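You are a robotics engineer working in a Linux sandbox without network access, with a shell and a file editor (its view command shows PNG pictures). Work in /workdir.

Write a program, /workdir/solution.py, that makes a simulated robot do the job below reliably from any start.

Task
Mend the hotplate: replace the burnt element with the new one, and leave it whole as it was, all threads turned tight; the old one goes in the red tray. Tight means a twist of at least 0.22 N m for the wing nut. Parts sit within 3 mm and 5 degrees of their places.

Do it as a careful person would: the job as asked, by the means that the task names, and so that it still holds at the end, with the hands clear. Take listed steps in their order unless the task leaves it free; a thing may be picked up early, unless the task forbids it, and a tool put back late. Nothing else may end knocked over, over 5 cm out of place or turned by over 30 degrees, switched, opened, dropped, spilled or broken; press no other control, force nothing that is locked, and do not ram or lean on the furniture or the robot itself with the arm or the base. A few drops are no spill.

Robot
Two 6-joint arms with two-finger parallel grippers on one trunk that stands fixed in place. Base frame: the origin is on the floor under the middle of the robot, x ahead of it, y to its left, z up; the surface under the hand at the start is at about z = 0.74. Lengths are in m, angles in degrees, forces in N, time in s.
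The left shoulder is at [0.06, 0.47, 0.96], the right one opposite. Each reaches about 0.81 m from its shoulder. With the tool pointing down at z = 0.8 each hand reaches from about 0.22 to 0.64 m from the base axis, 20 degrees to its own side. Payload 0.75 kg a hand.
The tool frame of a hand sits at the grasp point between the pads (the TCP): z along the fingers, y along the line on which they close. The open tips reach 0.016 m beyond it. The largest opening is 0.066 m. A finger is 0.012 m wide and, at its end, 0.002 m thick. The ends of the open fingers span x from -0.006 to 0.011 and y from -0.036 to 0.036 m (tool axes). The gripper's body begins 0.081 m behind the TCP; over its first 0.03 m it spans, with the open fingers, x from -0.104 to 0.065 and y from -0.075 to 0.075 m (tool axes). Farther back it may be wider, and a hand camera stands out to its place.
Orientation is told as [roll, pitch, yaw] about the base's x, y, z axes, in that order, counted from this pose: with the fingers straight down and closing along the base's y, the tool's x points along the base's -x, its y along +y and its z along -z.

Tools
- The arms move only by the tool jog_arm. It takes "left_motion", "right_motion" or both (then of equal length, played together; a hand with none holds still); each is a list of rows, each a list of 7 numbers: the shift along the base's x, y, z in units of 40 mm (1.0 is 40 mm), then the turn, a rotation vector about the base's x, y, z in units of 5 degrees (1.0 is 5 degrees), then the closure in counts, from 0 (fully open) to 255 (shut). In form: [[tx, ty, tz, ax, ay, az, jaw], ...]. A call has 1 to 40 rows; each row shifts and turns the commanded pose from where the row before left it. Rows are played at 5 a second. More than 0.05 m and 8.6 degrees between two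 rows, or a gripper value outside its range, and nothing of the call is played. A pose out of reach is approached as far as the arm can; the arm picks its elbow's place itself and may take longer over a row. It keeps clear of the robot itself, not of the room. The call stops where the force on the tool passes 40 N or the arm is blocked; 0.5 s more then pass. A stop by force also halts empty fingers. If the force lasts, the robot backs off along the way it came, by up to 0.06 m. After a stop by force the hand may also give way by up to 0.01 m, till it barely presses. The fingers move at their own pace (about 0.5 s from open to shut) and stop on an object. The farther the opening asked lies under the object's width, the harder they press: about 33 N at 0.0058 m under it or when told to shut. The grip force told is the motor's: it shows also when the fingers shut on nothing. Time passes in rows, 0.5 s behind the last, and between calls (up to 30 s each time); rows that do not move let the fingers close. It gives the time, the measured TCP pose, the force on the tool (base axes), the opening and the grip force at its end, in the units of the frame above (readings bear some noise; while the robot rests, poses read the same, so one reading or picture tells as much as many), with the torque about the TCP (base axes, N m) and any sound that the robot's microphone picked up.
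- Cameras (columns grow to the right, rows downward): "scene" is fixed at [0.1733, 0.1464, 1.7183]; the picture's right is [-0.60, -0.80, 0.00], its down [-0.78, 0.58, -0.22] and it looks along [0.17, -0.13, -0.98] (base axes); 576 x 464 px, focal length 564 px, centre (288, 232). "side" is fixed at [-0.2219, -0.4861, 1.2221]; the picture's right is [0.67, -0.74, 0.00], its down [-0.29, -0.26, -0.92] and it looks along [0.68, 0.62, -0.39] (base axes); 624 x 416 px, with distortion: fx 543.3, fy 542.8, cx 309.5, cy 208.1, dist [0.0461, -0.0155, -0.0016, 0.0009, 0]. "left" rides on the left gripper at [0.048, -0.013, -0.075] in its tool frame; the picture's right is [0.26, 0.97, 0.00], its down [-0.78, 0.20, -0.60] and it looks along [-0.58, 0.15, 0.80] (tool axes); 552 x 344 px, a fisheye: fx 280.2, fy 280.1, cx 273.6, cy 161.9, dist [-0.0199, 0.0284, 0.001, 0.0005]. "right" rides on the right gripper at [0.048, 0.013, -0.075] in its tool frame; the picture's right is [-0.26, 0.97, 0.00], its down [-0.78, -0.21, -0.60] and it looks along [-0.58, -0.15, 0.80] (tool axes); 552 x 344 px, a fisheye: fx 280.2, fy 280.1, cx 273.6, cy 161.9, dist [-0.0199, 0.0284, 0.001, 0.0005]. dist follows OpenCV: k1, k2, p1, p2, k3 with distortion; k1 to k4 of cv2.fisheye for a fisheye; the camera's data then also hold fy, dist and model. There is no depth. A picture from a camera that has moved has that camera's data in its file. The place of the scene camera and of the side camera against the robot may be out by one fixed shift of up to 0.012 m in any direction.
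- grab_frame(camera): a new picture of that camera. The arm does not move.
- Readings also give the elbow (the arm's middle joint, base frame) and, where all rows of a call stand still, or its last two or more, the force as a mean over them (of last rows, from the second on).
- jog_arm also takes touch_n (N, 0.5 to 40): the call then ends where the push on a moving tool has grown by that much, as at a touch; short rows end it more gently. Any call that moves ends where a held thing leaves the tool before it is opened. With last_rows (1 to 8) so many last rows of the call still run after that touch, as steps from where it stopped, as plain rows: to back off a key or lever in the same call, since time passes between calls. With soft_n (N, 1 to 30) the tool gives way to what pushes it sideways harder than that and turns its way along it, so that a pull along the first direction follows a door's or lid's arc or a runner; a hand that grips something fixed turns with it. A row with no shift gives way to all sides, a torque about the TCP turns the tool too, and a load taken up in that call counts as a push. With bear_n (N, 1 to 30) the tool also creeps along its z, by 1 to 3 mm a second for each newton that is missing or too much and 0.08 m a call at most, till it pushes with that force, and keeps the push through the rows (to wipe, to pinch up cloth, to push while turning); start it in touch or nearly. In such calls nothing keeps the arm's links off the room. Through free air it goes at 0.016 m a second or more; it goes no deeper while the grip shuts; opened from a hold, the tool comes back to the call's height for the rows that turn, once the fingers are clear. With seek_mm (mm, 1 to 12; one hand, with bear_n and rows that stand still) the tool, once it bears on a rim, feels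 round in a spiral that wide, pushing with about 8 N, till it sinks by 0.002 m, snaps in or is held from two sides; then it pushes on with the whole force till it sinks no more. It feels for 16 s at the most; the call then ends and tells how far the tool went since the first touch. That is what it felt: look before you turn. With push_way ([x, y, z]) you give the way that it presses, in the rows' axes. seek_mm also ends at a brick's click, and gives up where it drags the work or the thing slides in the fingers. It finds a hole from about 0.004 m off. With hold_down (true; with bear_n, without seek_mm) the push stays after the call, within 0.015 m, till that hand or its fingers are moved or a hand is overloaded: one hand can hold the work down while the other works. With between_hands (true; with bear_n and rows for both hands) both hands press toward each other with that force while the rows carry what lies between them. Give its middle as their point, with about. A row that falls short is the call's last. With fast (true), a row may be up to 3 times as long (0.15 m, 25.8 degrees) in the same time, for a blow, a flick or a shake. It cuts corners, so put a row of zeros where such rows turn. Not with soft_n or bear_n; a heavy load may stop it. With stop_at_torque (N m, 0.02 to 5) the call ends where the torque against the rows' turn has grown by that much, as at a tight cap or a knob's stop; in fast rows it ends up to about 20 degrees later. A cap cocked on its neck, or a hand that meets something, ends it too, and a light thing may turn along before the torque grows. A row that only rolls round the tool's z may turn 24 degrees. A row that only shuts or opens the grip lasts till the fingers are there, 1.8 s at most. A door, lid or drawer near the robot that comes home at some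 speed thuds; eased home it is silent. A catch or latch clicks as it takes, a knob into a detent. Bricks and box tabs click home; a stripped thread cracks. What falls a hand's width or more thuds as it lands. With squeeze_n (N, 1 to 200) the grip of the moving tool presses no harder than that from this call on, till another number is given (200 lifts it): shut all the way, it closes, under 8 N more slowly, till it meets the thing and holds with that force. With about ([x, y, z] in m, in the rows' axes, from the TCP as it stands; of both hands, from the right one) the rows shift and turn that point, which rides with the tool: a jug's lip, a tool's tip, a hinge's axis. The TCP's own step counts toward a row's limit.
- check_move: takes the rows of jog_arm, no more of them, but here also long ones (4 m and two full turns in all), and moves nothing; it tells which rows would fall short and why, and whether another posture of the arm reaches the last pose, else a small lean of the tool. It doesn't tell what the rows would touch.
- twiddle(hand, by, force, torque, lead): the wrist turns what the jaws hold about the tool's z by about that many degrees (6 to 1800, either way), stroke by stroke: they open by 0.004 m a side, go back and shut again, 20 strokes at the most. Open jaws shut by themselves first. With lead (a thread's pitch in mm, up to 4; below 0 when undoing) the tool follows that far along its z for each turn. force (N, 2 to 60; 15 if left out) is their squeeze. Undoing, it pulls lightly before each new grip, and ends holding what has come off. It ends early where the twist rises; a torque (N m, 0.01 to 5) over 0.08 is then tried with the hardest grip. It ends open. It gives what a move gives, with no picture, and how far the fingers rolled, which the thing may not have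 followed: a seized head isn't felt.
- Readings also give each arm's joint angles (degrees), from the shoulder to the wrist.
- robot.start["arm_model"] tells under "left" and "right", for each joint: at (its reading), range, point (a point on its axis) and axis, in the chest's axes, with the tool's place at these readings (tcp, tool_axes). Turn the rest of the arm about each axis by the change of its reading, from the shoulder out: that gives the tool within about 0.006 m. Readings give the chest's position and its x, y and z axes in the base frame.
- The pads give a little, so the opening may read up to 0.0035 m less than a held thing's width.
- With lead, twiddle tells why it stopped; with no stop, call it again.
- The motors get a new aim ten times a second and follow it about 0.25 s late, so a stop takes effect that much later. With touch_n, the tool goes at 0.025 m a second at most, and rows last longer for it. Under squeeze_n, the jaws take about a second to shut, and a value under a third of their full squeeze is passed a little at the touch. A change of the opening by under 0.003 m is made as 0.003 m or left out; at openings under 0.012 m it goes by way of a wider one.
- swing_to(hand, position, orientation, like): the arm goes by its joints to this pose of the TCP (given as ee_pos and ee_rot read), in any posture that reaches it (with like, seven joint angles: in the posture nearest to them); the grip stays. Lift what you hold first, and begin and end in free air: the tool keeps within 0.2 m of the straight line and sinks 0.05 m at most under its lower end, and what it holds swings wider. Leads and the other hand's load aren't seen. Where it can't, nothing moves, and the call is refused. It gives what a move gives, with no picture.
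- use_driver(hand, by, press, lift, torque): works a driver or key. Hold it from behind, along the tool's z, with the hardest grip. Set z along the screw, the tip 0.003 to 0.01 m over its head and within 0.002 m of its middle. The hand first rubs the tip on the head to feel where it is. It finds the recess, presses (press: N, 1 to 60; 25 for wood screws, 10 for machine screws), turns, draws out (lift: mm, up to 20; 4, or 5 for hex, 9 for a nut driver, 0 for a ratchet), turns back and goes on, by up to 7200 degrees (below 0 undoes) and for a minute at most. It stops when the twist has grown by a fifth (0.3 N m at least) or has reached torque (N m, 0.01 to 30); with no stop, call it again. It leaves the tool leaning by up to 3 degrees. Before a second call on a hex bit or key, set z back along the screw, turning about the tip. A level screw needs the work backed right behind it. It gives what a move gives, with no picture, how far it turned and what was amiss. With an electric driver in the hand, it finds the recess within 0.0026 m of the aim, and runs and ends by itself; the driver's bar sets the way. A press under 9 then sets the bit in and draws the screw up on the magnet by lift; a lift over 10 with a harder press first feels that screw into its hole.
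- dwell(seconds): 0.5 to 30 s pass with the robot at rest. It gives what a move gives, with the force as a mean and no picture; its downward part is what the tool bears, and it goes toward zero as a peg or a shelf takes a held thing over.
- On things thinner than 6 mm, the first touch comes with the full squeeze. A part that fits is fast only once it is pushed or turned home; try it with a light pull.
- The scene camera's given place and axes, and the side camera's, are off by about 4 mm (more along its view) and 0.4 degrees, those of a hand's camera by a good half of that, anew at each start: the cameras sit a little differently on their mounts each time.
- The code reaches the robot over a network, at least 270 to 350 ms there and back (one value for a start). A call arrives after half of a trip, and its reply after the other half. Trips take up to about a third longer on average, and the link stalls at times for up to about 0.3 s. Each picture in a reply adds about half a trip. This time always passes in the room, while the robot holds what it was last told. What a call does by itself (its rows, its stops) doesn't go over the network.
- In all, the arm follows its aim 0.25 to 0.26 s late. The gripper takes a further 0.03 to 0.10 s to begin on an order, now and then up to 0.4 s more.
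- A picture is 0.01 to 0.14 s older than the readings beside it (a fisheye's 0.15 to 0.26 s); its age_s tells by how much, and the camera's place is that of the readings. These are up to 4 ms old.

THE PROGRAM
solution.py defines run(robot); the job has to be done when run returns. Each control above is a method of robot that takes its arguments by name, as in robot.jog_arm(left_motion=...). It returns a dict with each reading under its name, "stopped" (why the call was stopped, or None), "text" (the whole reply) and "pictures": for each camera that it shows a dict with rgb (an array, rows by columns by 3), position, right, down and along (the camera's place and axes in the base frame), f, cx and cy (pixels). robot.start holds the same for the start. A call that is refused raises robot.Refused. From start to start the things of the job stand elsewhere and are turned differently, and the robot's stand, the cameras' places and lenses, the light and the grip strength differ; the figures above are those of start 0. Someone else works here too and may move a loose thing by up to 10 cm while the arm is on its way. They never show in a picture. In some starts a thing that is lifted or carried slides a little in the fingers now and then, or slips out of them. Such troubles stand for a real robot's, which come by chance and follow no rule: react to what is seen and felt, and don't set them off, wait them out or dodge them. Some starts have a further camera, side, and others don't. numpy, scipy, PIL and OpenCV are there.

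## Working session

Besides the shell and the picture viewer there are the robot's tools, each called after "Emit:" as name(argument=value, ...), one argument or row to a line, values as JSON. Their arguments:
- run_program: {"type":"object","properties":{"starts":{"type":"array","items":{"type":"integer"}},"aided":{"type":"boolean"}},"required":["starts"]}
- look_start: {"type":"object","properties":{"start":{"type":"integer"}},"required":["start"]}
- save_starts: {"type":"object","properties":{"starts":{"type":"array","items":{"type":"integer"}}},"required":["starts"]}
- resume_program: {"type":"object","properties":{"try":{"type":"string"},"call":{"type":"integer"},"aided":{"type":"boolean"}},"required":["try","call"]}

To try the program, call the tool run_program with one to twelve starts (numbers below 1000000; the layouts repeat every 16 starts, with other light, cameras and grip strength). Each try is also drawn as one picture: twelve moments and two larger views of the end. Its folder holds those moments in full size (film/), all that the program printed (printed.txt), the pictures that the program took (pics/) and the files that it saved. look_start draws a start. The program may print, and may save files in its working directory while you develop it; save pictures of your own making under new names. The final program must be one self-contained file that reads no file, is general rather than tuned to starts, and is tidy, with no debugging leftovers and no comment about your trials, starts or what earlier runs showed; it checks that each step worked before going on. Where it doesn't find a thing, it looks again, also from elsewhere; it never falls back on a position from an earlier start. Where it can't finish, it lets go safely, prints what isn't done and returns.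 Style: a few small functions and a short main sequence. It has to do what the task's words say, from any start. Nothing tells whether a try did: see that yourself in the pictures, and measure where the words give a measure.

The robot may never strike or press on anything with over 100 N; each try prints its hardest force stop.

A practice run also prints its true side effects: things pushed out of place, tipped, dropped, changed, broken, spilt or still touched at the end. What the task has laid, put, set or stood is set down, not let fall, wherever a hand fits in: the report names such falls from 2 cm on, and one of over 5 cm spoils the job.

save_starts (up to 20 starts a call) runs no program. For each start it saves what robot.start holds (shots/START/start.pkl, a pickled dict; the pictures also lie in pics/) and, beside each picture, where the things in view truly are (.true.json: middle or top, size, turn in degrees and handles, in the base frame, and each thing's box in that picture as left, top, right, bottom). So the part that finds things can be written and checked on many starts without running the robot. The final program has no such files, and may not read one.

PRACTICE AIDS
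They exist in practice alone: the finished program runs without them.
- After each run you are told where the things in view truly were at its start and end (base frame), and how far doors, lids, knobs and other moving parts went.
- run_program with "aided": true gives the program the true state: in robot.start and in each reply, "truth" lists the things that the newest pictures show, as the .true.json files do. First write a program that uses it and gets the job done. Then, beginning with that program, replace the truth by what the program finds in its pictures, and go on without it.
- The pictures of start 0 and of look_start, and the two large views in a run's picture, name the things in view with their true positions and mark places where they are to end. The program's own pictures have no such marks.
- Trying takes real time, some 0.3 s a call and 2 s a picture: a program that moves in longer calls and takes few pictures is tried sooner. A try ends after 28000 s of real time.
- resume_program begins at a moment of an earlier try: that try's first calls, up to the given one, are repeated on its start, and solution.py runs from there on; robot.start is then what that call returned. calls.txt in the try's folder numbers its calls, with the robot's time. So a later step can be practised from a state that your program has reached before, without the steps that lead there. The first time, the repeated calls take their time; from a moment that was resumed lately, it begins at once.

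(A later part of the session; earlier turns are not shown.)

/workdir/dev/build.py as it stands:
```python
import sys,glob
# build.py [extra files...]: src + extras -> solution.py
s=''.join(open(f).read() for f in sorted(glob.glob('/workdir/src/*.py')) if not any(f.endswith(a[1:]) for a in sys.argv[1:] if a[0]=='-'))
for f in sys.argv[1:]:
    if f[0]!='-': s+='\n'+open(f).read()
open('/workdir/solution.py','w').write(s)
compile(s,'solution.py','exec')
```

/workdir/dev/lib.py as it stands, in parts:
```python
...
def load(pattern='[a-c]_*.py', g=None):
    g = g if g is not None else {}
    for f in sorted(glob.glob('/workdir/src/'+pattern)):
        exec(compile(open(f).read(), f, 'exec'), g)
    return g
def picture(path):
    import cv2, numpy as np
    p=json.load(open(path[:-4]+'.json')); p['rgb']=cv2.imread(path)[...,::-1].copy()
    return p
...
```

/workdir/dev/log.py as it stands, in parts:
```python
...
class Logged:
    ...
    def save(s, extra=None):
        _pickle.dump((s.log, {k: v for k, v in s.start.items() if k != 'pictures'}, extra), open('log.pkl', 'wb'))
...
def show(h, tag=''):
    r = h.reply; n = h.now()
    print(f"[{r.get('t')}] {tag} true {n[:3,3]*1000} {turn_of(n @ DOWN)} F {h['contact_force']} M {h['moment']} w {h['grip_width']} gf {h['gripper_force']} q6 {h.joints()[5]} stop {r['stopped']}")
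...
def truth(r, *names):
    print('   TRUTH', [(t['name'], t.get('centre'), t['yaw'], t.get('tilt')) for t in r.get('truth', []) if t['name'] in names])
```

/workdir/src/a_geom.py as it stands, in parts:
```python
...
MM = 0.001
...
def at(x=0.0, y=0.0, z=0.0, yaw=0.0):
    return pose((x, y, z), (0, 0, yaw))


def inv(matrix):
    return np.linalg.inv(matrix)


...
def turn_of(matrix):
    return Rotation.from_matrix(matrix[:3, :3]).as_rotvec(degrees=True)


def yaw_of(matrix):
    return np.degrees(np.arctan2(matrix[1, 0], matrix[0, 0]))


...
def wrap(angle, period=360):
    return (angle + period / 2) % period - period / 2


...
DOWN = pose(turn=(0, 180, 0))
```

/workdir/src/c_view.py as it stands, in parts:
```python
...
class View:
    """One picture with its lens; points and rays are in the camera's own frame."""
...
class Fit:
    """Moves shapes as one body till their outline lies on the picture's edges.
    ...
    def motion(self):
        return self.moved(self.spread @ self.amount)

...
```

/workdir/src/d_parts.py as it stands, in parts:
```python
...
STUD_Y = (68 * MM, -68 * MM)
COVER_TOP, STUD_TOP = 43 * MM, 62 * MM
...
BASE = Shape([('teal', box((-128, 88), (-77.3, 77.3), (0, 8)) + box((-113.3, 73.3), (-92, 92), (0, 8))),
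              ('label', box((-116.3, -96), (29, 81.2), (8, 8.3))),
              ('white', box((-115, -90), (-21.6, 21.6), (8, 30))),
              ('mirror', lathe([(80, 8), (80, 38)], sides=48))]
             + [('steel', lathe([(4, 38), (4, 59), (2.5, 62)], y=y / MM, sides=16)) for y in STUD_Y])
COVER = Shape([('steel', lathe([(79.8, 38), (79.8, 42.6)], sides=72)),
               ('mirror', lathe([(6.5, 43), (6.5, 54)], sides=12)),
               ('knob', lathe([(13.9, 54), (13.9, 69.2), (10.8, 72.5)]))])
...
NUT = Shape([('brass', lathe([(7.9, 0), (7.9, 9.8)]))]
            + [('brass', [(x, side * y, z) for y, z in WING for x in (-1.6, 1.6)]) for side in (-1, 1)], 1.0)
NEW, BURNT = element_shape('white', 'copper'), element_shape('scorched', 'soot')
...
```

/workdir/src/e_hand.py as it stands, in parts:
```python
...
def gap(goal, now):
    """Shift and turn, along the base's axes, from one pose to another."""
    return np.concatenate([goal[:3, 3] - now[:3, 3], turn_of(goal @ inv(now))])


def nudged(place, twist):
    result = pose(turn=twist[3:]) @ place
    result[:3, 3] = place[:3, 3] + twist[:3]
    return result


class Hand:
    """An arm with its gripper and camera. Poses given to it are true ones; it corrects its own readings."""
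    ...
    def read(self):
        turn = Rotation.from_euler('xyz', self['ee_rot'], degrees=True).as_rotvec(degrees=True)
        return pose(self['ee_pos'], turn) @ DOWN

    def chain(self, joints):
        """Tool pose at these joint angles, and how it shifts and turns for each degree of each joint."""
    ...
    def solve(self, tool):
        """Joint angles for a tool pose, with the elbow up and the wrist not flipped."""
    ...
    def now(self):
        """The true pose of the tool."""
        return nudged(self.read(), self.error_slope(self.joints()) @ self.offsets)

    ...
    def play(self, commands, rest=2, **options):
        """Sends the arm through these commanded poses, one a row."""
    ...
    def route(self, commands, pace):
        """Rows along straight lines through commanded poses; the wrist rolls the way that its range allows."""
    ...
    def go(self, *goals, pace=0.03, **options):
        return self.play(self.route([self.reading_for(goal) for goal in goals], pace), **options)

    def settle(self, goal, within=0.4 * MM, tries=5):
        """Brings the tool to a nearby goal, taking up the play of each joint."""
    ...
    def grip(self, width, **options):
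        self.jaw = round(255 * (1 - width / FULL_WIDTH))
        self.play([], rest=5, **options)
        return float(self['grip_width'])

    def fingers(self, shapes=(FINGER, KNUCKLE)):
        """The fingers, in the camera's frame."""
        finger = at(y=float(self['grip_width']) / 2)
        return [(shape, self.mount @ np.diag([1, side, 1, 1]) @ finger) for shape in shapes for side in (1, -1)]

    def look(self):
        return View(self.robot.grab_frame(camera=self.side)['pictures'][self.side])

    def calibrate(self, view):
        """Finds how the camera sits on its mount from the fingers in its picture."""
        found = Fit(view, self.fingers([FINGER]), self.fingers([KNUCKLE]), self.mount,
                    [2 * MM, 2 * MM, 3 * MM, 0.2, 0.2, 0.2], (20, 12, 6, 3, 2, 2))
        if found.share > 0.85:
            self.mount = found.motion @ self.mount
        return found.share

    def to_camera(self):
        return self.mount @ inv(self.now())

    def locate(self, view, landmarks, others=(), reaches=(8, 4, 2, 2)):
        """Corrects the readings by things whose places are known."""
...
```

View /workdir/tmp/leaf.png

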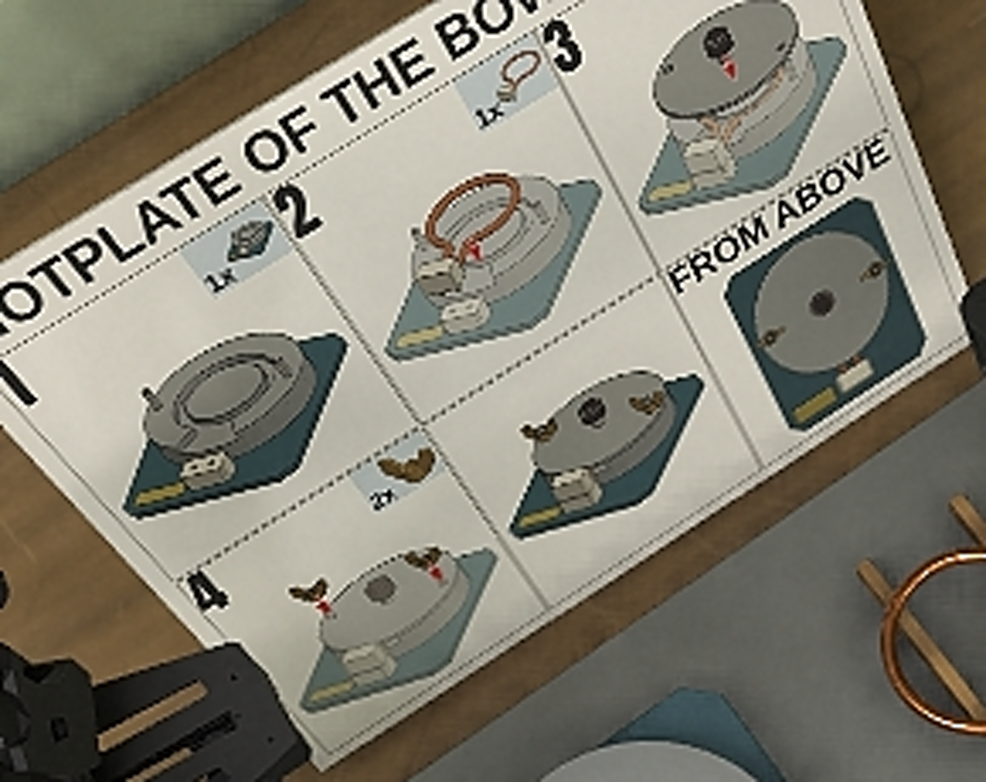

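```bash
cd /workdir && cat > tmp/k1.py <<'E'
import sys,pickle; sys.path.insert(0,'dev')
from lib import *
load('[a-e]_*.py',g=globals())
np.set_printoptions(precision=2, suppress=True, linewidth=220)
class Fake:
    pass
def hand(run):
    log,start,extra=pickle.load(open(f'runs/{run}/log.pkl','rb'))
    r=Fake(); start['pictures']={'left':picture(f'runs/{run}/pics/000_left.png')}; r.start=start
    return Hand(r,'left'),log
rows=[]
for run in ['004_start0','003_start1','003_start3','003_start14']:
    try: h,log=hand(run)
    except Exception as e:
        print(run,e); continue
    cmd=h.command.copy(); out=[]
    for name,kw,r in log:
        if name=='twiddle': break
        if name!='jog_arm' or 'left_motion' not in kw: continue
        for row in kw['left_motion']:
            cmd=nudged(cmd,np.array(row[:6])*([.04]*3+[5]*3))
        h.reply=r
        q=h.solve(h.read()); qc=h.solve(cmd)
        if q is None or qc is None: continue
        J=h.chain(q)[1].copy(); J[:3]*=180/np.pi
        tau=J.T@np.r_[h['contact_force'],h['moment']]
        out.append(np.r_[wrap(qc-q),tau,q])
        if run=='004_start0': print(r['t'],len(kw['left_motion']),'q',q,'e',wrap(qc-q),'tau',tau)
    out=np.array(out)
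    for j in range(6):
        A=np.c_[out[:,6+j],np.ones(len(out))]; c,*_=np.linalg.lstsq(A,out[:,j],rcond=None)
        print(run,j,'deg/Nm',c,'res',np.std(A@c-out[:,j]).round(3),'std',out[:,j].std().round(3))
E
python3 tmp/k1.py
```

```text
6.3 11 q [ 53.07   7.79 110.22  -0.54  62.15  53.15] e [-0.22  0.51  0.75  0.54 -1.4  -0.37] tau [-0.13 -1.13 -0.86 -0.09  0.17 -0.04]
9.3 8 q [ 31.42  17.26 106.96   4.24  57.9   35.37] e [-0.25  0.96 -0.63  0.4  -0.67 -0.55] tau [ 0.68  0.29  3.19  0.13  2.2  -0.02]
11.3 3 q [ 31.41  19.32 106.93   4.29  56.13  35.42] e [-0.16  0.93 -0.35  0.6  -0.94 -0.67] tau [-0.09 -0.15  2.14 -0.14  1.67 -0.  ]
12.7 3 q [ 31.43  20.25 106.11   5.06  55.6   34.49] e [-0.29  0.86 -0.51  0.64 -0.99 -0.63] tau [ 0.42  0.06  3.03 -0.05  2.17 -0.04]
14.1 3 q [ 31.37  20.3  106.41   5.08  55.26  34.4 ] e [-0.3   0.85  0.09  0.64 -0.8  -0.21] tau [ 0.17 -1.39 -1.29  0.05 -0.09 -0.06]
15.4 3 q [ 31.37  20.32 106.42   5.09  55.22  34.49] e [-0.32  0.8  -0.85  0.63 -0.24 -0.13] tau [ 0.3   0.55  2.31 -0.02  1.31 -0.01]
17.1 4 q [ 31.36  20.31 106.12   5.17  55.46  34.55] e [-0.34 -0.9  -0.68  0.53 -0.33 -0.11] tau [ 0.06  1.78  1.27 -0.18  0.   -0.08]
18.4 3 q [ 31.17  20.25 106.13   5.24  55.58  34.63] e [-0.18 -0.9   0.22  0.27 -0.46 -0.2 ] tau [-0.22  0.14 -2.7  -0.09 -2.03 -0.06]
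20.4 3 q [ 31.13  21.63 107.52   5.04  52.55  34.5 ] e [ 0.11  1.04 -0.01 -0.11 -0.75  0.27] tau [ 0.07 -1.17 -1.01  0.14  0.01  0.04]
21.8 3 q [ 31.22  22.55 107.12   4.97  52.09  34.59] e [ 0.21  1.02 -0.69  0.3  -0.77  0.21] tau [-0.18  0.46  3.16 -0.24  2.06 -0.05]
23.2 3 q [ 31.48  22.64 107.12   4.99  51.98  34.83] e [ 0.05  0.94  0.15  0.43 -0.68 -0.04] tau [-0.23 -1.49 -0.84 -0.07 -0.04 -0.02]
24.6 3 q [ 31.46  22.62 107.59   5.03  51.9   34.77] e [-0.34  0.96 -0.3   0.48 -0.24 -0.47] tau [ 0.3  -1.39 -1.2   0.19 -0.11  0.01]
26.0 3 q [ 31.42  22.74 106.66   4.96  52.34  34.72] e [-0.39  0.83 -0.55  0.63 -0.57 -0.56] tau [ 0.57 -0.15  2.11  0.11  1.51 -0.  ]
27.5 3 q [ 31.26  22.7  107.46   5.24  51.84  34.64] e [-0.31 -0.74 -0.02  0.55 -0.74 -0.68] tau [ 0.06  0.07 -2.98  0.08 -1.77 -0.03]
29.4 3 q [ 31.18  22.69 106.98   5.43  52.08  34.37] e [-0.23 -0.76 -0.5   0.43 -0.53 -0.76] tau [ 0.29  1.9   1.78 -0.04  0.22 -0.01]
30.8 3 q [ 31.26  22.64 107.67   5.19  51.48  34.35] e [-0.07 -0.74 -0.08  0.36 -0.47 -0.88] tau [ 0.16  0.08 -3.06  0.29 -1.77  0.07]
32.2 3 q [ 31.29  22.61 107.04   5.38  52.27  34.02] e [-0.09 -0.71 -0.59  0.48 -0.49 -0.56] tau [-0.26  1.36  0.61 -0.25 -0.06 -0.05]
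33.6 3 q [ 31.19  22.59 107.36   5.61  51.86  33.86] e [-0.03 -0.72  0.18  0.23 -0.85  0.06] tau [ 0.37 -0.06 -2.83  0.1  -1.61 -0.11]
35.6 5 q [ 31.29  22.55 107.46   5.29  51.7   34.64] e [-0.12 -0.68  0.07  0.55 -0.69 -0.72] tau [-0.76 -0.12 -2.63 -0.15 -1.49  0.  ]
38.2 5 q [ 31.29  22.52 107.52   5.29  51.68  34.64] e [-0.13 -0.65  0.01  0.55 -0.67 -0.72] tau [-0.44 -0.8  -3.05 -0.3  -1.33 -0.03]
004_start0 0 deg/Nm [-0.2  -0.16] res 0.142 std 0.158
004_start0 1 deg/Nm [-0.44  0.12] res 0.706 std 0.823
004_start0 2 deg/Nm [-0.13 -0.23] res 0.258 std 0.4
004_start0 3 deg/Nm [-0.3   0.45] res 0.173 std 0.179
004_start0 4 deg/Nm [-0.03 -0.66] res 0.263 std 0.266
004_start0 5 deg/Nm [-3.12 -0.46] res 0.312 std 0.336
003_start1 'arm_model'
003_start3 'arm_model'
003_start14 'arm_model'
```

```bash
cd /workdir && cat > dev/x2.py <<'E'
def run(robot):
    robot=Logged(robot)
    try: main(robot)
    finally: robot.save()
def err(h,tag):
    q=h.solve(h.read()); qc=h.solve(h.command)
    print(f"[{h.reply['t']}] {tag} read {h.read()[:3,3]*1000} gap {gap(h.command,h.read())*([1000]*3+[1]*3)} e {wrap(qc-q)} F {h['contact_force']} M {h['moment']} stop {h.reply['stopped']}")
def main(robot):
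    T={t['name']:t for t in robot.start['truth']}
    c=T['plate cover']['centre']; H=at(c[0],c[1],.752)
    L,R=Hand(robot,'left'),Hand(robot,'right')
    print(L.calibrate(View(robot.start['pictures']['left'])))
    R.go(at(0.3,-0.35,1.0)@DOWN)
    marks=[(BASE,H),(COVER,H),(BURNT,H)]+[(NUT,H@at(0,y,COVER_TOP)) for y in STUD_Y]
    def loc(reaches=(8,4,2,2),marks=marks):
        a=L.now(); v=L.look(); f=L.locate(v,marks,reaches=reaches); print('loc',round(f.share,2),f.count,gap(L.now(),a)*([1000]*3+[1]*3)); return v
    L.go(H@at(-.11,0,.15)@DOWN); loc((30,24,16,10,6,3,2))
    def rel(dx=0,dy=0,dz=0,pace=0.005,**o):
        L.play(L.route([nudged(L.command,np.array([dx,dy,dz,0,0,0])*MM)],pace),**o); err(L,f'rel {dx,dy,dz} {o}')
    for x,y in ((-.1,.2),(.1,.16)):
        P=H@at(x,y,0)
        L.jaw=255
        L.go(P@at(z=.12)@DOWN,P@at(z=.04)@DOWN); err(L,'above')
        for k in range(3): rel(dz=-4)
        for k in range(10): rel(dz=-4)
        rel(dx=4);rel(dx=4);rel(dx=-8);rel(dy=4);rel(dy=4);rel(dy=-8)
        for k in range(6): rel(dz=8)
        rel(dz=10); rel(dz=-10)
        rel(dz=-60,pace=.003,touch_n=6); extra(L.reply)
        L.play([],rest=3); err(L,'rest')
        rel(dz=40); rel(dz=-8); rel(dz=8)
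        L.command=nudged(L.command,np.r_[0,0,L.read()[2,3]-L.command[2,3],0,0,0])
        L.go(P@at(z=.12)@DOWN)
    L.jaw=0
    N=H@at(0,STUD_Y[0],COVER_TOP)
    L.go(N@at(z=.06)@DOWN); loc()
    def nutfit(v,N):
        cam=L.to_camera()
        f=Fit(v,[(NUT,cam@N)],L.fingers()+[(s,cam@p) for s,p in marks[:2]],cam@N,[.5*MM,.5*MM,2*MM,1,1,8],(8,4,2,2))
        N2=inv(cam)@f.motion@cam@N; r=inv(H)@N2
        print('  nut',round(f.share,2),f.count,r[:3,3]*1000,turn_of(r)); return N2
    marks.pop(3)
    z=0; yaw=0
    for k in range(14):
        q=L.solve(N@at(z=.024)@DOWN)[5]
        G=H@at(0,STUD_Y[0],COVER_TOP+z+.024,yaw_of(N)+(180 if wrap(q)>0 else 0))@DOWN
        L.jaw=round(255*(1-.052/.066))
        L.go(G); L.settle(G,0.7*MM); show(L,f'stroke {k}')
        L.grip(0); show(L,' shut')
        L.play([nudged(L.command,np.r_[0,0,.0006*t,0,0,0])@at(yaw=-180*t) for t in np.arange(1,10)/9]); show(L,' rolled')
        L.grip(.052); show(L,' open')
        L.play([L.command@at(yaw=180*t) for t in np.arange(1,10)/9]); show(L,' back')
        v=loc(); truth(robot.last,'wing nut')
        N=nutfit(v,N@at(z=.0006)); z=(inv(H)@N)[2,3]-COVER_TOP
E
python3 dev/build.py dev/log.py dev/x2.py
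```

```text
(no output)
```

Emit:
run_program(
  starts=[0],
  aided=true,
)

```text
start 0: the program ran to its end; ended at 392 s after 224 calls; force stops 1, the hardest at 46 N; side effects: none; picture: runs/005_start0/film.png
truly, at the start (base frame, m): new element middle [0.373, -0.037, 0.774], turned -80.0 degrees; plate cover middle [0.39, 0.18, 0.808], turned -90.0 degrees; wing nut middle [0.39, 0.248, 0.806], turned -90.0 degrees; wing nut middle [0.39, 0.112, 0.806], turned -90.0 degrees; burnt element middle [0.359, 0.18, 0.788], turned -90.0 degrees; hot tray top [0.37, -0.187, 0.756], turned -90.0 degrees; hotplate middle [0.37, 0.18, 0.783], turned -90.0 degrees; repair board middle [0.35, 0.18, 0.754], turned -90.0 degrees; red tray middle [0.37, -0.187, 0.767], turned -90.0 degrees; hotplate leaflet middle [0.648, 0.064, 0.873], turned -91.0 degrees
truly, at the end (base frame, m): new element middle [0.374, -0.037, 0.774], turned -81.0 degrees; plate cover middle [0.39, 0.18, 0.808], turned -90.0 degrees; wing nut middle [0.391, 0.248, 0.814], turned -101.0 degrees; wing nut middle [0.39, 0.112, 0.806], turned -90.0 degrees; burnt element middle [0.359, 0.18, 0.788], turned -90.0 degrees; hot tray top [0.37, -0.187, 0.756], turned -90.0 degrees; hotplate middle [0.37, 0.18, 0.783], turned -90.0 degrees; repair board middle [0.35, 0.18, 0.754], turned -90.0 degrees; red tray middle [0.37, -0.187, 0.767], turned -90.0 degrees; hotplate leaflet middle [0.648, 0.064, 0.873], turned -91.0 degrees
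3] w 0.0368 gf 32.8 q6 -153.0 stop None
[350.0]  rolled true [389.1  248.67 826.86] [-2.71 -6.11 -8.62] F [10.5 -5.6  0.3] M [ 0.44  0.1  -0.09] w 0.0368 gf 32.9 q6 27.2 stop None
[352.0]  open true [388.95 248.27 826.94] [-2.82 -6.22 -8.33] F [ 7.9 -4.8 -3.8] M [ 0.14  0.21 -0.08] w 0.0518 gf 0.1 q6 27.3 stop None
[355.0]  back true [391.16 250.66 837.39] [ -1.2    0.78 172.49] F [-3.9  2.2  2.8] M [0.01 0.18 0.04] w 0.0518 gf 0.1 q6 -153.0 stop None
loc 0.84 346 [ 0.01 -0.19 -0.06 -0.   -0.   -0.04]
   TRUTH [('wing nut', [0.39, 0.248, 0.814], -100.0, 0), ('wing nut', [0.39, 0.112, 0.806], -90.0, 0)]
  nut 0.89 132 [ 0.21 68.27 50.61] [ 0.08 -0.8  -9.6 ]
[362.7] stroke 12 true [390.35 247.68 826.56] [ -0.32  -0.04 170.39] F [ 9.6 -5.4 -5. ] M [-0.17 -0.18 -0.01] w 0.0518 gf 0.1 q6 -154.5 stop None
[364.7]  shut true [389.57 248.21 826.63] [ -0.04  -0.19 170.4 ] F [ 8.  -4.6 -2.9] M [ 0.19  0.   -0.02] w 0.0368 gf 32.9 q6 -154.5 stop None
[367.7]  rolled true [388.02 249.04 827.92] [-2.7  -5.96 -9.54] F [ 6.7 -1.5 -0.9] M [0.07 0.21 0.04] w 0.0368 gf 33.0 q6 26.1 stop None
[369.5]  open true [387.12 247.16 828.42] [-2.63 -6.18 -9.55] F [ 5.8 -1.9 -3.4] M [0.04 0.21 0.  ] w 0.0518 gf 0.0 q6 26.7 stop None
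[372.5]  back true [389.59 247.84 838.92] [ -1.85   0.71 170.63] F [-8.3  5.5  0.5] M [-0.09 -0.26 -0.02] w 0.0518 gf 0.1 q6 -154.1 stop None
loc 0.8 351 [-0.03  0.03 -0.11  0.02  0.05 -0.06]
   TRUTH [('wing nut', [0.39, 0.248, 0.814], 80.0, 0), ('wing nut', [0.39, 0.112, 0.806], -90.0, 0)]
  nut 0.94 129 [ 0.27 68.34 50.71] [  0.12  -0.72 -10.01]
[381.6] stroke 13 true [388.88 248.88 825.39] [  0.1    0.19 170.03] F [ 8.6 -5.4 -3.1] M [ 0.13  0.2  -0.02] w 0.0518 gf 0.0 q6 -155.1 stop None
[383.6]  shut true [388.91 248.77 825.69] [ -0.05   0.08 170.01] F [ 3.2 -2.5 -0.1] M [-0.11 -0.07  0.07] w 0.0368 gf 33.2 q6 -155.0 stop None
[386.6]  rolled true [388.86 249.17 827.1 ] [ -3.11  -6.55 -10.08] F [ 8.4 -4.  -0.7] M [0.18 0.31 0.  ] w 0.0368 gf 32.9 q6 25.3 stop None
[388.6]  open true [388.69 248.36 827.07] [ -3.32  -6.65 -10.  ] F [ 8.8 -5.8 -3.9] M [ 0.18  0.19 -0.04] w 0.0518 gf 0.1 q6 25.3 stop None
[391.6]  back true [390.43 249.31 836.81] [ -2.31   1.47 170.7 ] F [-7.1  4.   1. ] M [-0.13 -0.11  0.1 ] w 0.0518 gf 0.1 q6 -154.6 stop None
loc 0.83 342 [ 0.17  0.1   0.17  0.01 -0.04  0.06]
   TRUTH [('wing nut', [0.391, 0.248, 0.814], -101.0, 0), ('wing nut', [0.39, 0.112, 0.806], -90.0, 0)]
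  nut 0.84 132 [ 0.57 68.18 50.71] [  0.07  -0.63 -10.7 ]
```

```bash
cd /workdir && head -95 runs/005_start0/printed.txt | cut -c1-230 | sed 's/  */ /g'; grep -E "nut 0" runs/005_start0/printed.txt
```

```text
0.9528301886792453
loc 0.9 489 [ 1.52 -7.53 -2.08 1.18 -4.35 -5.83]
[10.6] above read [287.6 386.2 804.6] gap [-0.99 0.26 -9.63 0.15 0.77 -0.05] e [-0.07 2.28 -0.03 0.35 -1.46 -0.47] F [1. 0. 6.] M [0.03 0.28 0.01] stop None
[12.0] rel (0, 0, -4) {} read [287.4 386.5 801.1] gap [ -0.79 -0.04 -10.13 0.05 0.76 -0.05] e [-0.09 2.42 -0.07 0.54 -1.6 -0.66] F [ 1.6 -1.2 5.4] M [0.09 0.27 0.05] stop None
[13.4] rel (0, 0, -4) {} read [287.7 386.5 796.1] gap [-1.09 -0.04 -9.13 -0.05 0.74 -0.04] e [-0.14 2.17 -0.05 0.71 -1.41 -0.85] F [ 2.3 -1.2 6. ] M [0.07 0.27 0.03] stop None
[14.8] rel (0, 0, -4) {} read [287.1 386.7 792.8] gap [-0.49 -0.24 -9.83 -0.05 0.74 -0.04] e [-0.14 2.42 -0.19 0.75 -1.51 -0.9 ] F [2.6 0.1 6.3] M [ 0.12 0.25 -0.06] stop None
[16.2] rel (0, 0, -4) {} read [287. 386.5 788.4] gap [-0.39 -0.04 -9.43 -0.05 0.74 0.06] e [-0.19 2.35 -0.24 0.77 -1.4 -0.87] F [ 1.3 -1.6 4.9] M [ 0.1 0.23 -0.05] stop None
[17.6] rel (0, 0, -4) {} read [287.4 386.8 784.5] gap [-0.79 -0.34 -9.53 -0.05 0.74 -0.04] e [-0.1 2.36 -0.21 0.8 -1.43 -0.91] F [ 2.5 -0.8 5.9] M [ 0.14 0.28 -0.06] stop None
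[19.0] rel (0, 0, -4) {} read [286.8 386.6 780.1] gap [-0.19 -0.14 -9.13 -0.05 0.74 -0.14] e [-0.18 2.34 -0.36 0.8 -1.26 -1.1 ] F [2.4 0.5 5.1] M [ 0.09 0.27 -0.06] stop None
[20.4] rel (0, 0, -4) {} read [286.9 386.9 776.1] gap [-0.29 -0.44 -9.13 -0.05 0.74 0.06] e [-0.11 2.35 -0.38 0.85 -1.25 -0.87] F [ 0.1 -0.7 4.2] M [ 0.12 0.26 -0.04] stop None
[21.8] rel (0, 0, -4) {} read [286.6 386.8 772.2] gap [ 0.01 -0.34 -9.23 -0.04 0.64 0.06] e [-0.12 2.37 -0.4 0.8 -1.34 -0.85] F [0.7 0.3 5.4] M [ 0.08 0.3 -0.05] stop None
[23.2] rel (0, 0, -4) {} read [287.2 386.7 768.9] gap [-0.59 -0.24 -9.93 -0.05 0.74 0.16] e [-0.14 2.51 -0.36 0.96 -1.43 -0.92] F [ 0.5 -0.3 14.2] M [ 0.12 0.4 -0.01] stop None
[24.6] rel (0, 0, -4) {} read [287.5 386.8 768.8] gap [ -0.89 -0.34 -13.83 0.02 0.95 0.35] e [-0.09 3.47 -0.48 1.13 -2.06 -0.86] F [-7.3 6.1 38.1] M [ 0.22 0.72 -0.1 ] stop None
[26.5] rel (0, 0, -4) {} read [287.8 386.5 768.9] gap [ -1.19 -0.04 -17.93 0.22 0.98 0.34] e [ 0.01 4.42 -0.49 0.94 -2.92 -0.63] F [-4. 2.1 14.6] M [ 0.1 0.36 -0.06] stop None
[27.9] rel (0, 0, -4) {} read [288.6 386.3 768.7] gap [ -1.99 0.16 -21.73 0.3 1.19 0.54] e [ 0.03 5.31 -0.51 1.14 -3.57 -0.63] F [-8.2 3. 35.3] M [ 0.21 0.73 -0.05] stop None
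[29.1] rel (0, 0, -4) {} read [288.6 386.1 768.8] gap [ -1.99 0.36 -25.83 0.4 1.2 0.44] e [ 0.06 6.3 -0.59 1.19 -4.43 -0.79] F [-2.3 -0.9 2. ] M [-0.04 -0.25 0.02] stop stopped in row 2 (left hand): the force on the
[30.5] rel (4, 0, 0) {} read [291.9 385.5 770.1] gap [ -1.29 0.96 -27.13 0.47 1.41 0.54] e [-0.12 6.63 -0.84 1.09 -4.3 -0.76] F [-6.9 1.3 2.2] M [-0.03 -0.26 0.03] stop None
[31.9] rel (4, 0, 0) {} read [296.5 385.7 770. ] gap [ -1.89 0.76 -27.03 0.57 1.43 0.43] e [ 0.04 6.48 -0.77 0.79 -4.19 -0.42] F [-6.9 0.8 1.2] M [-0.06 -0.27 0.08] stop None
[33.5] rel (-8, 0, 0) {} read [293.3 385.9 768.9] gap [ -6.69 0.56 -25.93 0.48 1.32 0.64] e [ 0.39 5.89 0.26 1.15 -4.77 -0.24] F [10.1 -1. 2.8] M [ 0.08 0.3 -0.06] stop None
[34.9] rel (0, 4, 0) {} read [291.8 388. 768.8] gap [ -5.19 2.46 -25.83 0.51 1.12 0.63] e [-0.07 5.91 0.22 0.94 -4.92 -0.51] F [ 7. -4.1 1.2] M [ 0.02 0.17 -0.03] stop None
[36.3] rel (0, 4, 0) {} read [291. 391.3 768.8] gap [ -4.39 3.16 -25.83 0.52 1.02 0.43] e [-0.25 5.97 0.16 0.8 -5. -0.77] F [ 6.4 -5.9 1.9] M [0.03 0.2 0.01] stop None
[37.9] rel (0, -8, 0) {} read [289.2 387.1 769.1] gap [ -2.59 -0.64 -26.13 0.41 1.1 0.74] e [ 0.36 6.3 -0.46 1.15 -4.68 -0.17] F [-0.9 0.8 -0.7] M [-0.01 -0.15 -0.09] stop None
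[39.5] rel (0, 0, 8) {} read [286.5 387.3 772.8] gap [ 0.11 -0.84 -21.83 0.09 0.46 0.55] e [ 0.12 5.27 -0.37 1.16 -4.43 -0.57] F [ 3.9 0.4 -8.2] M [-0.06 -0.24 0.05] stop None
[41.1] rel (0, 0, 8) {} read [285.9 387. 780.2] gap [ 0.71 -0.54 -21.23 0.02 0.25 0.56] e [ 0.01 5.03 -0.17 1.05 -4.62 -0.57] F [ 2.1 -1.4 -7.6] M [-0.1 -0.25 0.04] stop None
[42.7] rel (0, 0, 8) {} read [285.1 387.5 787.6] gap [ 1.51 -1.04 -20.63 0.02 0.25 0.66] e [ 0.06 4.94 -0.23 0.91 -4.48 -0.28] F [ 1.3 0. -8.4] M [-0.07 -0.27 0.08] stop None
[44.4] rel (0, 0, 8) {} read [284. 387.8 795.2] gap [ 2.61 -1.34 -20.23 0.03 0.15 0.56] e [ 0.08 4.88 -0.27 0.72 -4.47 -0.18] F [ 0.4 0.3 -8.5] M [-0.12 -0.26 0.04] stop None
[46.0] rel (0, 0, 8) {} read [283.5 387.9 802.9] gap [ 3.11 -1.44 -19.93 -0.06 0.04 0.76] e [ 0.02 4.75 -0.15 0.74 -4.59 -0.04] F [-0.4 -0.7 -8.6] M [-0.12 -0.26 0.03] stop None
[47.6] rel (0, 0, 8) {} read [284.2 387.7 810.7] gap [ 2.41 -1.24 -19.73 -0.06 0.04 0.66] e [ 0.03 4.52 0.12 0.66 -4.64 -0.05] F [-0.4 0. -7.8] M [-0.13 -0.26 0.02] stop None
[49.4] rel (0, 0, 10) {} read [284.4 387.5 820.8] gap [ 2.21 -1.04 -19.83 -0.06 0.04 0.66] e [ 0. 4.39 0.34 0.59 -4.72 -0.01] F [-0.4 -0.1 -8.6] M [-0.17 -0.27 0.05] stop None
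[51.2] rel (0, 0, -10) {} read [290.9 385.6 820.5] gap [ -4.29 0.86 -29.53 0.43 1.71 0.54] e [ 0.01 6.38 0.76 0.81 -5.37 -0.34] F [0.7 1.8 4.8] M [ 0.1 0.26 -0.05] stop None
[55.9] rel (0, 0, -60) {'touch_n': 6} read [292.6 384.8 769.2] gap [ -5.99 1.66 -38.23 0.51 1.92 0.74] e [-0.03 9.08 -0.46 2.34 -6.6 -1.76] F [-1.5 -0.3 0.3] M [-0.04 -0.29 -0.02] stop stopped in row 20 (left hand): th
 TEXT ["left joints allow a turn about the tool's z of: [190.0, -150.0]", 'stops so far: 1, the hardest at 46 N', "stopped in row 20 (left hand): the force on the tool changed by as much as was asked; the commanded pose now lies
[57.3] rest read [292.3 384.9 769.2] gap [ -5.69 1.56 -38.23 0.52 1.82 0.74] e [ 0. 9.08 -0.46 2.26 -6.7 -1.65] F [-2.5 1.6 -1.4] M [-0.05 -0.29 -0.03] stop None
[60.3] rel (0, 0, 40) {} read [287.2 386.1 803.2] gap [ -0.59 0.36 -32.23 0.29 0.48 0.84] e [ 0.05 7.2 0.48 0.84 -7.16 -0.14] F [ 0.4 0.6 -9. ] M [-0.12 -0.26 0.01] stop None
[61.9] rel (0, 0, -8) {} read [292.1 384.9 803.8] gap [ -5.49 1.56 -40.83 0.62 1.84 0.73] e [ 0.06 9.15 0.59 1.24 -7.8 -0.63] F [-3.8 0.6 3.8] M [ 0.08 0.32 -0.04] stop None
[63.5] rel (0, 0, 8) {} read [288.5 385.8 803.6] gap [ -1.89 0.66 -32.63 0.26 0.68 0.74] e [ 0.01 7.2 0.64 0.98 -7.12 -0.4 ] F [-1.7 1.5 -7. ] M [-0.09 -0.25 0.04] stop None
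[68.5] above read [496.1 345.6 801.6] gap [-8.49 3.34 -7.45 0.74 2.35 0.84] e [-0.09 0.75 0.37 -0.25 1.27 0.99] F [ 2. -1.9 3.3] M [ 0.12 0.28 -0.04] stop None
[69.9] rel (0, 0, -4) {} read [495.2 345.7 797.1] gap [-7.59 3.24 -6.95 0.65 2.24 0.94] e [-0.13 0.77 0.22 -0.18 1.27 1.01] F [ 2.5 -0.6 4.3] M [ 0.1 0.26 -0.01] stop None
[71.3] rel (0, 0, -4) {} read [495.8 346.2 792.9] gap [-8.19 2.74 -6.75 0.65 2.24 0.94] e [-0.05 0.69 0.33 -0.18 1.24 1.09] F [1.5 0. 4.5] M [ 0.1 0.29 -0.03] stop None
[72.8] rel (0, 0, -4) {} read [496. 346.4 789.4] gap [-8.39 2.54 -7.25 0.65 2.24 0.84] e [-0.02 0.74 0.36 -0.18 1.17 1.02] F [ 1.9 -0.4 4.3] M [ 0.1 0.26 -0.04] stop None
[74.2] rel (0, 0, -4) {} read [495.9 346.6 784.9] gap [-8.29 2.34 -6.75 0.65 2.24 0.84] e [ 0. 0.72 0.29 -0.19 1.26 1.05] F [ 1.4 -0.7 4.6] M [ 0.13 0.22 -0.05] stop None
[75.5] rel (0, 0, -4) {} read [495.9 346.5 781.3] gap [-8.29 2.44 -7.15 0.65 2.24 0.84] e [-0.01 0.77 0.28 -0.19 1.21 1.04] F [ 2.2 -1.4 4.2] M [ 0.12 0.27 -0.05] stop None
[77.0] rel (0, 0, -4) {} read [496. 346.6 777. ] gap [-8.39 2.34 -6.85 0.65 2.24 0.84] e [ 0.01 0.73 0.28 -0.19 1.25 1.06] F [ 1.5 -0.2 4.3] M [ 0.09 0.26 -0.03] stop None
[78.3] rel (0, 0, -4) {} read [495.8 346.6 772.5] gap [-8.19 2.34 -6.35 0.65 2.24 0.84] e [ 0. 0.71 0.21 -0.2 1.35 1.07] F [ 1.2 -0.4 3.3] M [ 0.08 0.27 -0.07] stop None
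[79.8] rel (0, 0, -4) {} read [496. 346.7 769.8] gap [-8.39 2.24 -7.65 0.74 2.35 0.84] e [ 0.05 0.92 0.12 -0.29 1.35 1.17] F [ 2.3 -0.9 8.2] M [ 0.13 0.36 -0.08] stop None
[81.2] rel (0, 0, -4) {} read [496.5 346.5 769.8] gap [ -8.89 2.44 -11.65 0.72 2.55 0.84] e [ 0.01 1.45 0.08 -0.18 1.05 1.04] F [-0.6 0.9 16.7] M [ 0.16 0.48 -0.07] stop None
[82.6] rel (0, 0, -4) {} read [497.5 346.3 769.7] gap [ -9.89 2.64 -15.55 0.8 2.76 0.84] e [ 0.02 1.91 0.14 -0.19 0.75 1.05] F [-5. 1.2 21.5] M [ 0.17 0.53 -0.06] stop None
[84.0] rel (0, 0, -4) {} read [498.6 345.9 769.7] gap [-10.99 3.04 -19.55 0.96 3.17 0.84] e [ 0.03 2.48 0.01 -0.27 0.75 1.11] F [-6. 1.3 26. ] M [ 0.22 0.64 -0.08] stop None
[85.4] rel (0, 0, -4) {} read [499.7 345.7 769.6] gap [-12.09 3.24 -23.45 1.03 3.48 0.94] e [ 0.04 2.98 -0.01 -0.25 0.58 1.2 ] F [-6.1 1.7 29.3] M [ 0.23 0.64 -0.11] stop None
[86.8] rel (0, 0, -4) {} read [500.7 345.4 769.5] gap [-13.09 3.54 -27.35 1.09 3.79 0.95] e [ 0.03 3.5 -0.07 -0.23 0.44 1.17] F [-8.4 2.2 32.7] M [ 0.24 0.72 -0.1 ] stop None
[88.2] rel (4, 0, 0) {} read [504.4 344.6 769.7] gap [-12.79 4.34 -27.55 1.25 4.21 0.95] e [-0.05 3.72 -0.53 -0.37 1.13 1.23] F [-19.2 4.6 31.1] M [ 0.1 0.14 -0.05] stop None
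[89.6] rel (4, 0, 0) {} read [508.2 343.5 769.9] gap [-12.59 5.44 -27.75 1.35 4.22 0.95] e [-0.15 3.72 -0.55 -0.51 1.18 1.22] F [-19.9 4. 30. ] M [ 0.06 0.01 -0.07] stop None
[91.2] rel (-8, 0, 0) {} read [508. 344. 769.9] gap [-20.39 4.94 -27.75 1.46 5.04 0.86] e [ 0.11 3.11 0.75 -0.4 1.3 1.34] F [ 5.5 -0.7 29.3] M [ 0.22 0.53 -0.16] stop None
[92.6] rel (0, 4, 0) {} read [508. 344. 770.] gap [-20.39 8.94 -27.85 1.55 5.15 0.86] e [-0.36 3.05 0.9 -0.52 1.36 0.95] F [ 6.9 -3.6 27.3] M [ 0.2 0.42 -0.09] stop None
[94.0] rel (0, 4, 0) {} read [508.1 344.1 770. ] gap [-20.49 12.84 -27.85 1.86 5.18 0.96] e [-0.71 2.95 1.09 -0.96 1.36 1. ] F [ 8.3 -6.7 27.8] M [ 0.18 0.39 -0.08] stop None
[95.6] rel (0, -8, 0) {} read [508. 344.1 770. ] gap [-20.39 4.84 -27.85 1.64 5.26 0.86] e [ 0.18 3.24 0.5 -0.62 1.66 1.58] F [-0.1 0.3 28.5] M [ 0.06 0.19 -0.09] stop None
[97.2] rel (0, 0, 8) {} read [507.6 344.2 770.2] gap [-19.99 4.74 -20.05 1.54 5.15 0.66] e [ 0.15 2.22 0.57 -0.58 2.51 1.37] F [ 4.2 -1. 15.3] M [-0.04 -0.37 0.01] stop None
[98.8] rel (0, 0, 8) {} read [503.4 345.5 770.1] gap [-15.79 3.44 -11.95 1.27 4.01 0.84] e [ 0.18 1.24 0.52 -0.55 2.35 1.56] F [ 9.1 -1.9 9.3] M [-0.09 -0.31 -0.01] stop None
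[100.4] rel (0, 0, 8) {} read [498.4 346.6 769.9] gap [-10.79 2.34 -3.75 0.91 2.67 0.94] e [ 0.15 0.25 0.44 -0.46 2.02 1.53] F [ 7.7 -1.8 3.5] M [-0.08 -0.27 0.01] stop None
[102.0] rel (0, 0, 8) {} read [493.9 347.9 769.7] gap [-6.29 1.04 4.45 0.63 1.53 0.84] e [ 0.16 -0.67 0.21 -0.44 2.01 1.43] F [ 8.3 -2.4 -1.4] M [-0.06 -0.26 0. ] stop None
[103.6] rel (0, 0, 8) {} read [489.4 349. 769.9] gap [-1.79 -0.06 12.25 0.35 0.3 0.85] e [ 0.17 -1.59 0.06 -0.44 1.82 1.44] F [ 8.2 -2.2 -6.6] M [-0.09 -0.26 0.02] stop None
[105.2] rel (0, 0, 8) {} read [488.2 349.2 777.2] gap [-0.59 -0.26 12.95 0.28 0.09 0.86] e [ 0.15 -1.59 -0.13 -0.4 1.78 1.38] F [ 5.3 -1.8 -4.9] M [-0.07 -0.26 0.06] stop None
[107.0] rel (0, 0, 10) {} read [487.7 349. 786.9] gap [-0.09 -0.06 13.25 0.28 0.09 0.86] e [ 0.11 -1.52 -0.34 -0.39 1.92 1.34] F [ 3.3 -0.2 -5.5] M [-0.08 -0.29 0.07] stop None
[108.8] rel (0, 0, -10) {} read [491.1 348.4 786.9] gap [-3.49 0.54 3.25 0.49 0.91 0.75] e [ 0.15 -0.41 0. -0.38 1.34 1.23] F [ 4.3 -0.1 -0.2] M [ 0.03 0.28 -0.01] stop None
[111.9] rel (0, 0, -60) {'touch_n': 6} read [495.8 347.3 769.8] gap [ -8.19 1.64 -39.65 0.74 2.35 0.74] e [ 0.11 5.18 -0.28 0.03 -2.5 0.68] F [-3.8 1.5 1.2] M [-0.06 -0.26 0.06] stop stopped in row 11 (left hand): t
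 TEXT ["left joints allow a turn about the tool's z of: [190.0, -160.0]", 'stops so far: 1, the hardest at 46 N', "stopped in row 11 (left hand): the force on the tool changed by as much as was asked; the commanded pose now lies
[113.3] rest read [495.6 347.4 769.8] gap [ -7.99 1.54 -39.65 0.64 2.34 0.75] e [ 0.08 5.2 -0.31 0.15 -2.52 0.56] F [-2.8 0.6 -0.7] M [-0.08 -0.23 0.05] stop None
[116.3] rel (0, 0, 40) {} read [490.9 348.6 796.4] gap [ -3.29 0.34 -26.25 0.32 0.59 0.76] e [ 0.13 2.98 0.7 0.02 -3.08 0.67] F [ 0.7 -0.5 -6.8] M [-0.1 -0.28 0.01] stop None
[117.9] rel (0, 0, -8) {} read [493.4 348.1 796.9] gap [ -5.79 0.84 -34.75 0.45 1.31 0.75] e [ 0.12 4.04 0.75 0.11 -3.46 0.58] F [ 0.2 -0.9 -1.5] M [0.01 0.32 0.02] stop None
[119.5] rel (0, 0, 8) {} read [492. 348.4 797.4] gap [ -4.39 0.54 -27.25 0.3 0.79 0.76] e [ 0.11 3.03 0.86 0.1 -3.09 0.6 ] F [ 1.1 -0.8 -5.7] M [-0.08 -0.29 0.03] stop None
loc 0.9 422 [-0.75 2.38 0.32 0.06 -0.36 0.02]
[136.8] stroke 0 true [390.04 248.29 819.07] [ 0.15 -0.08 -179.99] F [-0.4 0. -6. ] M [-0.14 -0.16 0.03] w 0.0518 gf 0.2 q6 -145.4 stop None
[138.8] shut true [390.15 247.84 819.41] [ 0.17 -0.08 -179.88] F [-1.3 0. -7.2] M [-0.18 -0.07 0.13] w 0.0368 gf 32.6 q6 -145.2 stop None
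[141.8] rolled true [389.05 248.06 819.33] [-1.97 -6.17 -0.33] F [ 1.3 -1.3 0.4] M [0.27 0.21 0.01] w 0.0368 gf 33.4 q6 37.1 stop None
[143.8] open true [390.79 245.94 821.08] [-2.64 -6.72 -0.07] F [ 5.3 -3.8 -5. ] M [ 0.19 0.17 -0.08] w 0.0518 gf 0.1 q6 37.2 stop None
[146.8] back true [395.01 247.51 832.85] [ 2.68 -1.46 -179.19] F [-6.3 4.2 0.6] M [-0.17 -0.22 0.04] w 0.0518 gf 0.0 q6 -144.8 stop None
loc 0.8 365 [ 0.02 -0.03 -0.17 -0.12 0.09 0.05]
 TRUTH [('wing nut', [0.39, 0.248, 0.807], 89.0, 0), ('wing nut', [0.39, 0.112, 0.806], -90.0, 0)]
 nut 0.72 129 [-0.08 68.04 43.97] [-0.16 -0.3 -0.55]
[153.2] stroke 1 true [389.36 248.07 819.93] [ 0.18 -0.26 179.39] F [ 8. -3.6 -5.2] M [-0.13 -0.25 0. ] w 0.0518 gf 0.1 q6 -145.7 stop None
[155.2] shut true [388.97 247.89 820.01] [ 0.34 -0.24 179.49] F [ 5.4 -4.4 -2.1] M [ 0.08 -0.07 -0.08] w 0.0368 gf 33.2 q6 -145.6 stop None
[158.2] rolled true [389.6 248.38 821.06] [-2.53 -6.57 -0.79] F [ 9.5 -3.7 -2.2] M [ 0.25 -0.15 -0.01] w 0.0368 gf 32.7 q6 36.3 stop None
[160.2] open true [387.45 247.25 821.21] [-2.36 -6.27 -0.87] F [ 4.6 -2. -4.6] M [-0.09 -0.26 -0.06] w 0.0518 gf 0.0 q6 36.5 stop None
[163.2] back true [388.26 248.58 830.74] [ -1.03 0.76 179.94] F [-7.6 6. 1.5] M [-0.13 -0.15 0.06] w 0.0518 gf 0.0 q6 -145.3 stop None
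loc 0.8 356 [-0.06 0.43 -0.22 -0.04 0.01 0.01]
 TRUTH [('wing nut', [0.39, 0.248, 0.808], -91.0, 0), ('wing nut', [0.39, 0.112, 0.806], -90.0, 0)]
 nut 0.73 132 [-0.07 68.05 44.38] [-0.3 -0.41 -0.97]
[172.4] stroke 2 true [391.17 247.59 820.9 ] [ -0.4 0.04 178.78] F [-5.4 3.4 0.1] M [ 0.01 -0.05 -0.04] w 0.0518 gf 0.0 q6 -146.2 stop None
[174.3] shut true [391.38 248.11 820.8 ] [ -0.41 -0.13 178.79] F [-5.8 3.3 1.6] M [-0.03 -0.17 0.02] w 0.0368 gf 33.1 q6 -146.3 stop None
[177.4] rolled true [388.67 248.44 818.04] [-2.19 -5.89 -1.95] F [-0.4 0.3 6.5] M [0.41 0.41 0. ] w 0.0368 gf 32.6 q6 35.1 stop None
[179.4] open true [389.71 247.29 818.28] [-2.38 -6.12 -1.65] F [-3.2 2.6 -0.5] M [ 0.17 0.19 -0.09] w 0.0518 gf 0.1 q6 35.3 stop None
[182.4] back true [392.9 249.01 822.76] [ -0.46 0.48 179.42] F [-8.2 4.8 1.1] M [-0.13 -0.23 0.09] w 0.0518 gf 0.1 q6 -146.2 stop None
loc 0.79 338 [ 0.22 -0.01 -0.13 -0.14 0.01 0.07]
 TRUTH [('wing nut', [0.39, 0.248, 0.808], 89.0, 0), ('wing nut', [0.39, 0.112, 0.806], -90.0, 0)]
 nut 0.77 128 [ 0.05 68.2 45.13] [-0.21 -0.35 -1.01]
  nut 0.72 129 [-0.08 68.04 43.97] [-0.16 -0.3  -0.55]
  nut 0.73 132 [-0.07 68.05 44.38] [-0.3  -0.41 -0.97]
  nut 0.77 128 [ 0.05 68.2  45.13] [-0.21 -0.35 -1.01]
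  nut 0.8 129 [ 0.07 68.19 45.59] [-0.16 -0.51 -1.74]
  nut 0.83 129 [ 0.11 68.33 46.2 ] [-0.02 -0.52 -2.9 ]
  nut 0.81 129 [ 0.06 68.34 46.82] [ 0.06 -0.57 -3.95]
  nut 0.83 129 [ 0.18 68.3  47.35] [ 0.1  -0.78 -4.16]
  nut 0.85 129 [ 0.16 68.27 48.14] [ 0.17 -0.63 -4.64]
  nut 0.84 129 [ 0.18 68.29 48.8 ] [ 0.06 -0.63 -6.51]
  nut 0.86 132 [ 0.12 68.24 49.35] [ 0.06 -0.65 -7.86]
  nut 0.91 129 [ 0.21 68.21 49.99] [ 0.02 -0.78 -8.26]
  nut 0.89 132 [ 0.21 68.27 50.61] [ 0.08 -0.8  -9.6 ]
  nut 0.94 129 [ 0.27 68.34 50.71] [  0.12  -0.72 -10.01]
  nut 0.84 132 [ 0.57 68.18 50.71] [  0.07  -0.63 -10.7 ]
```

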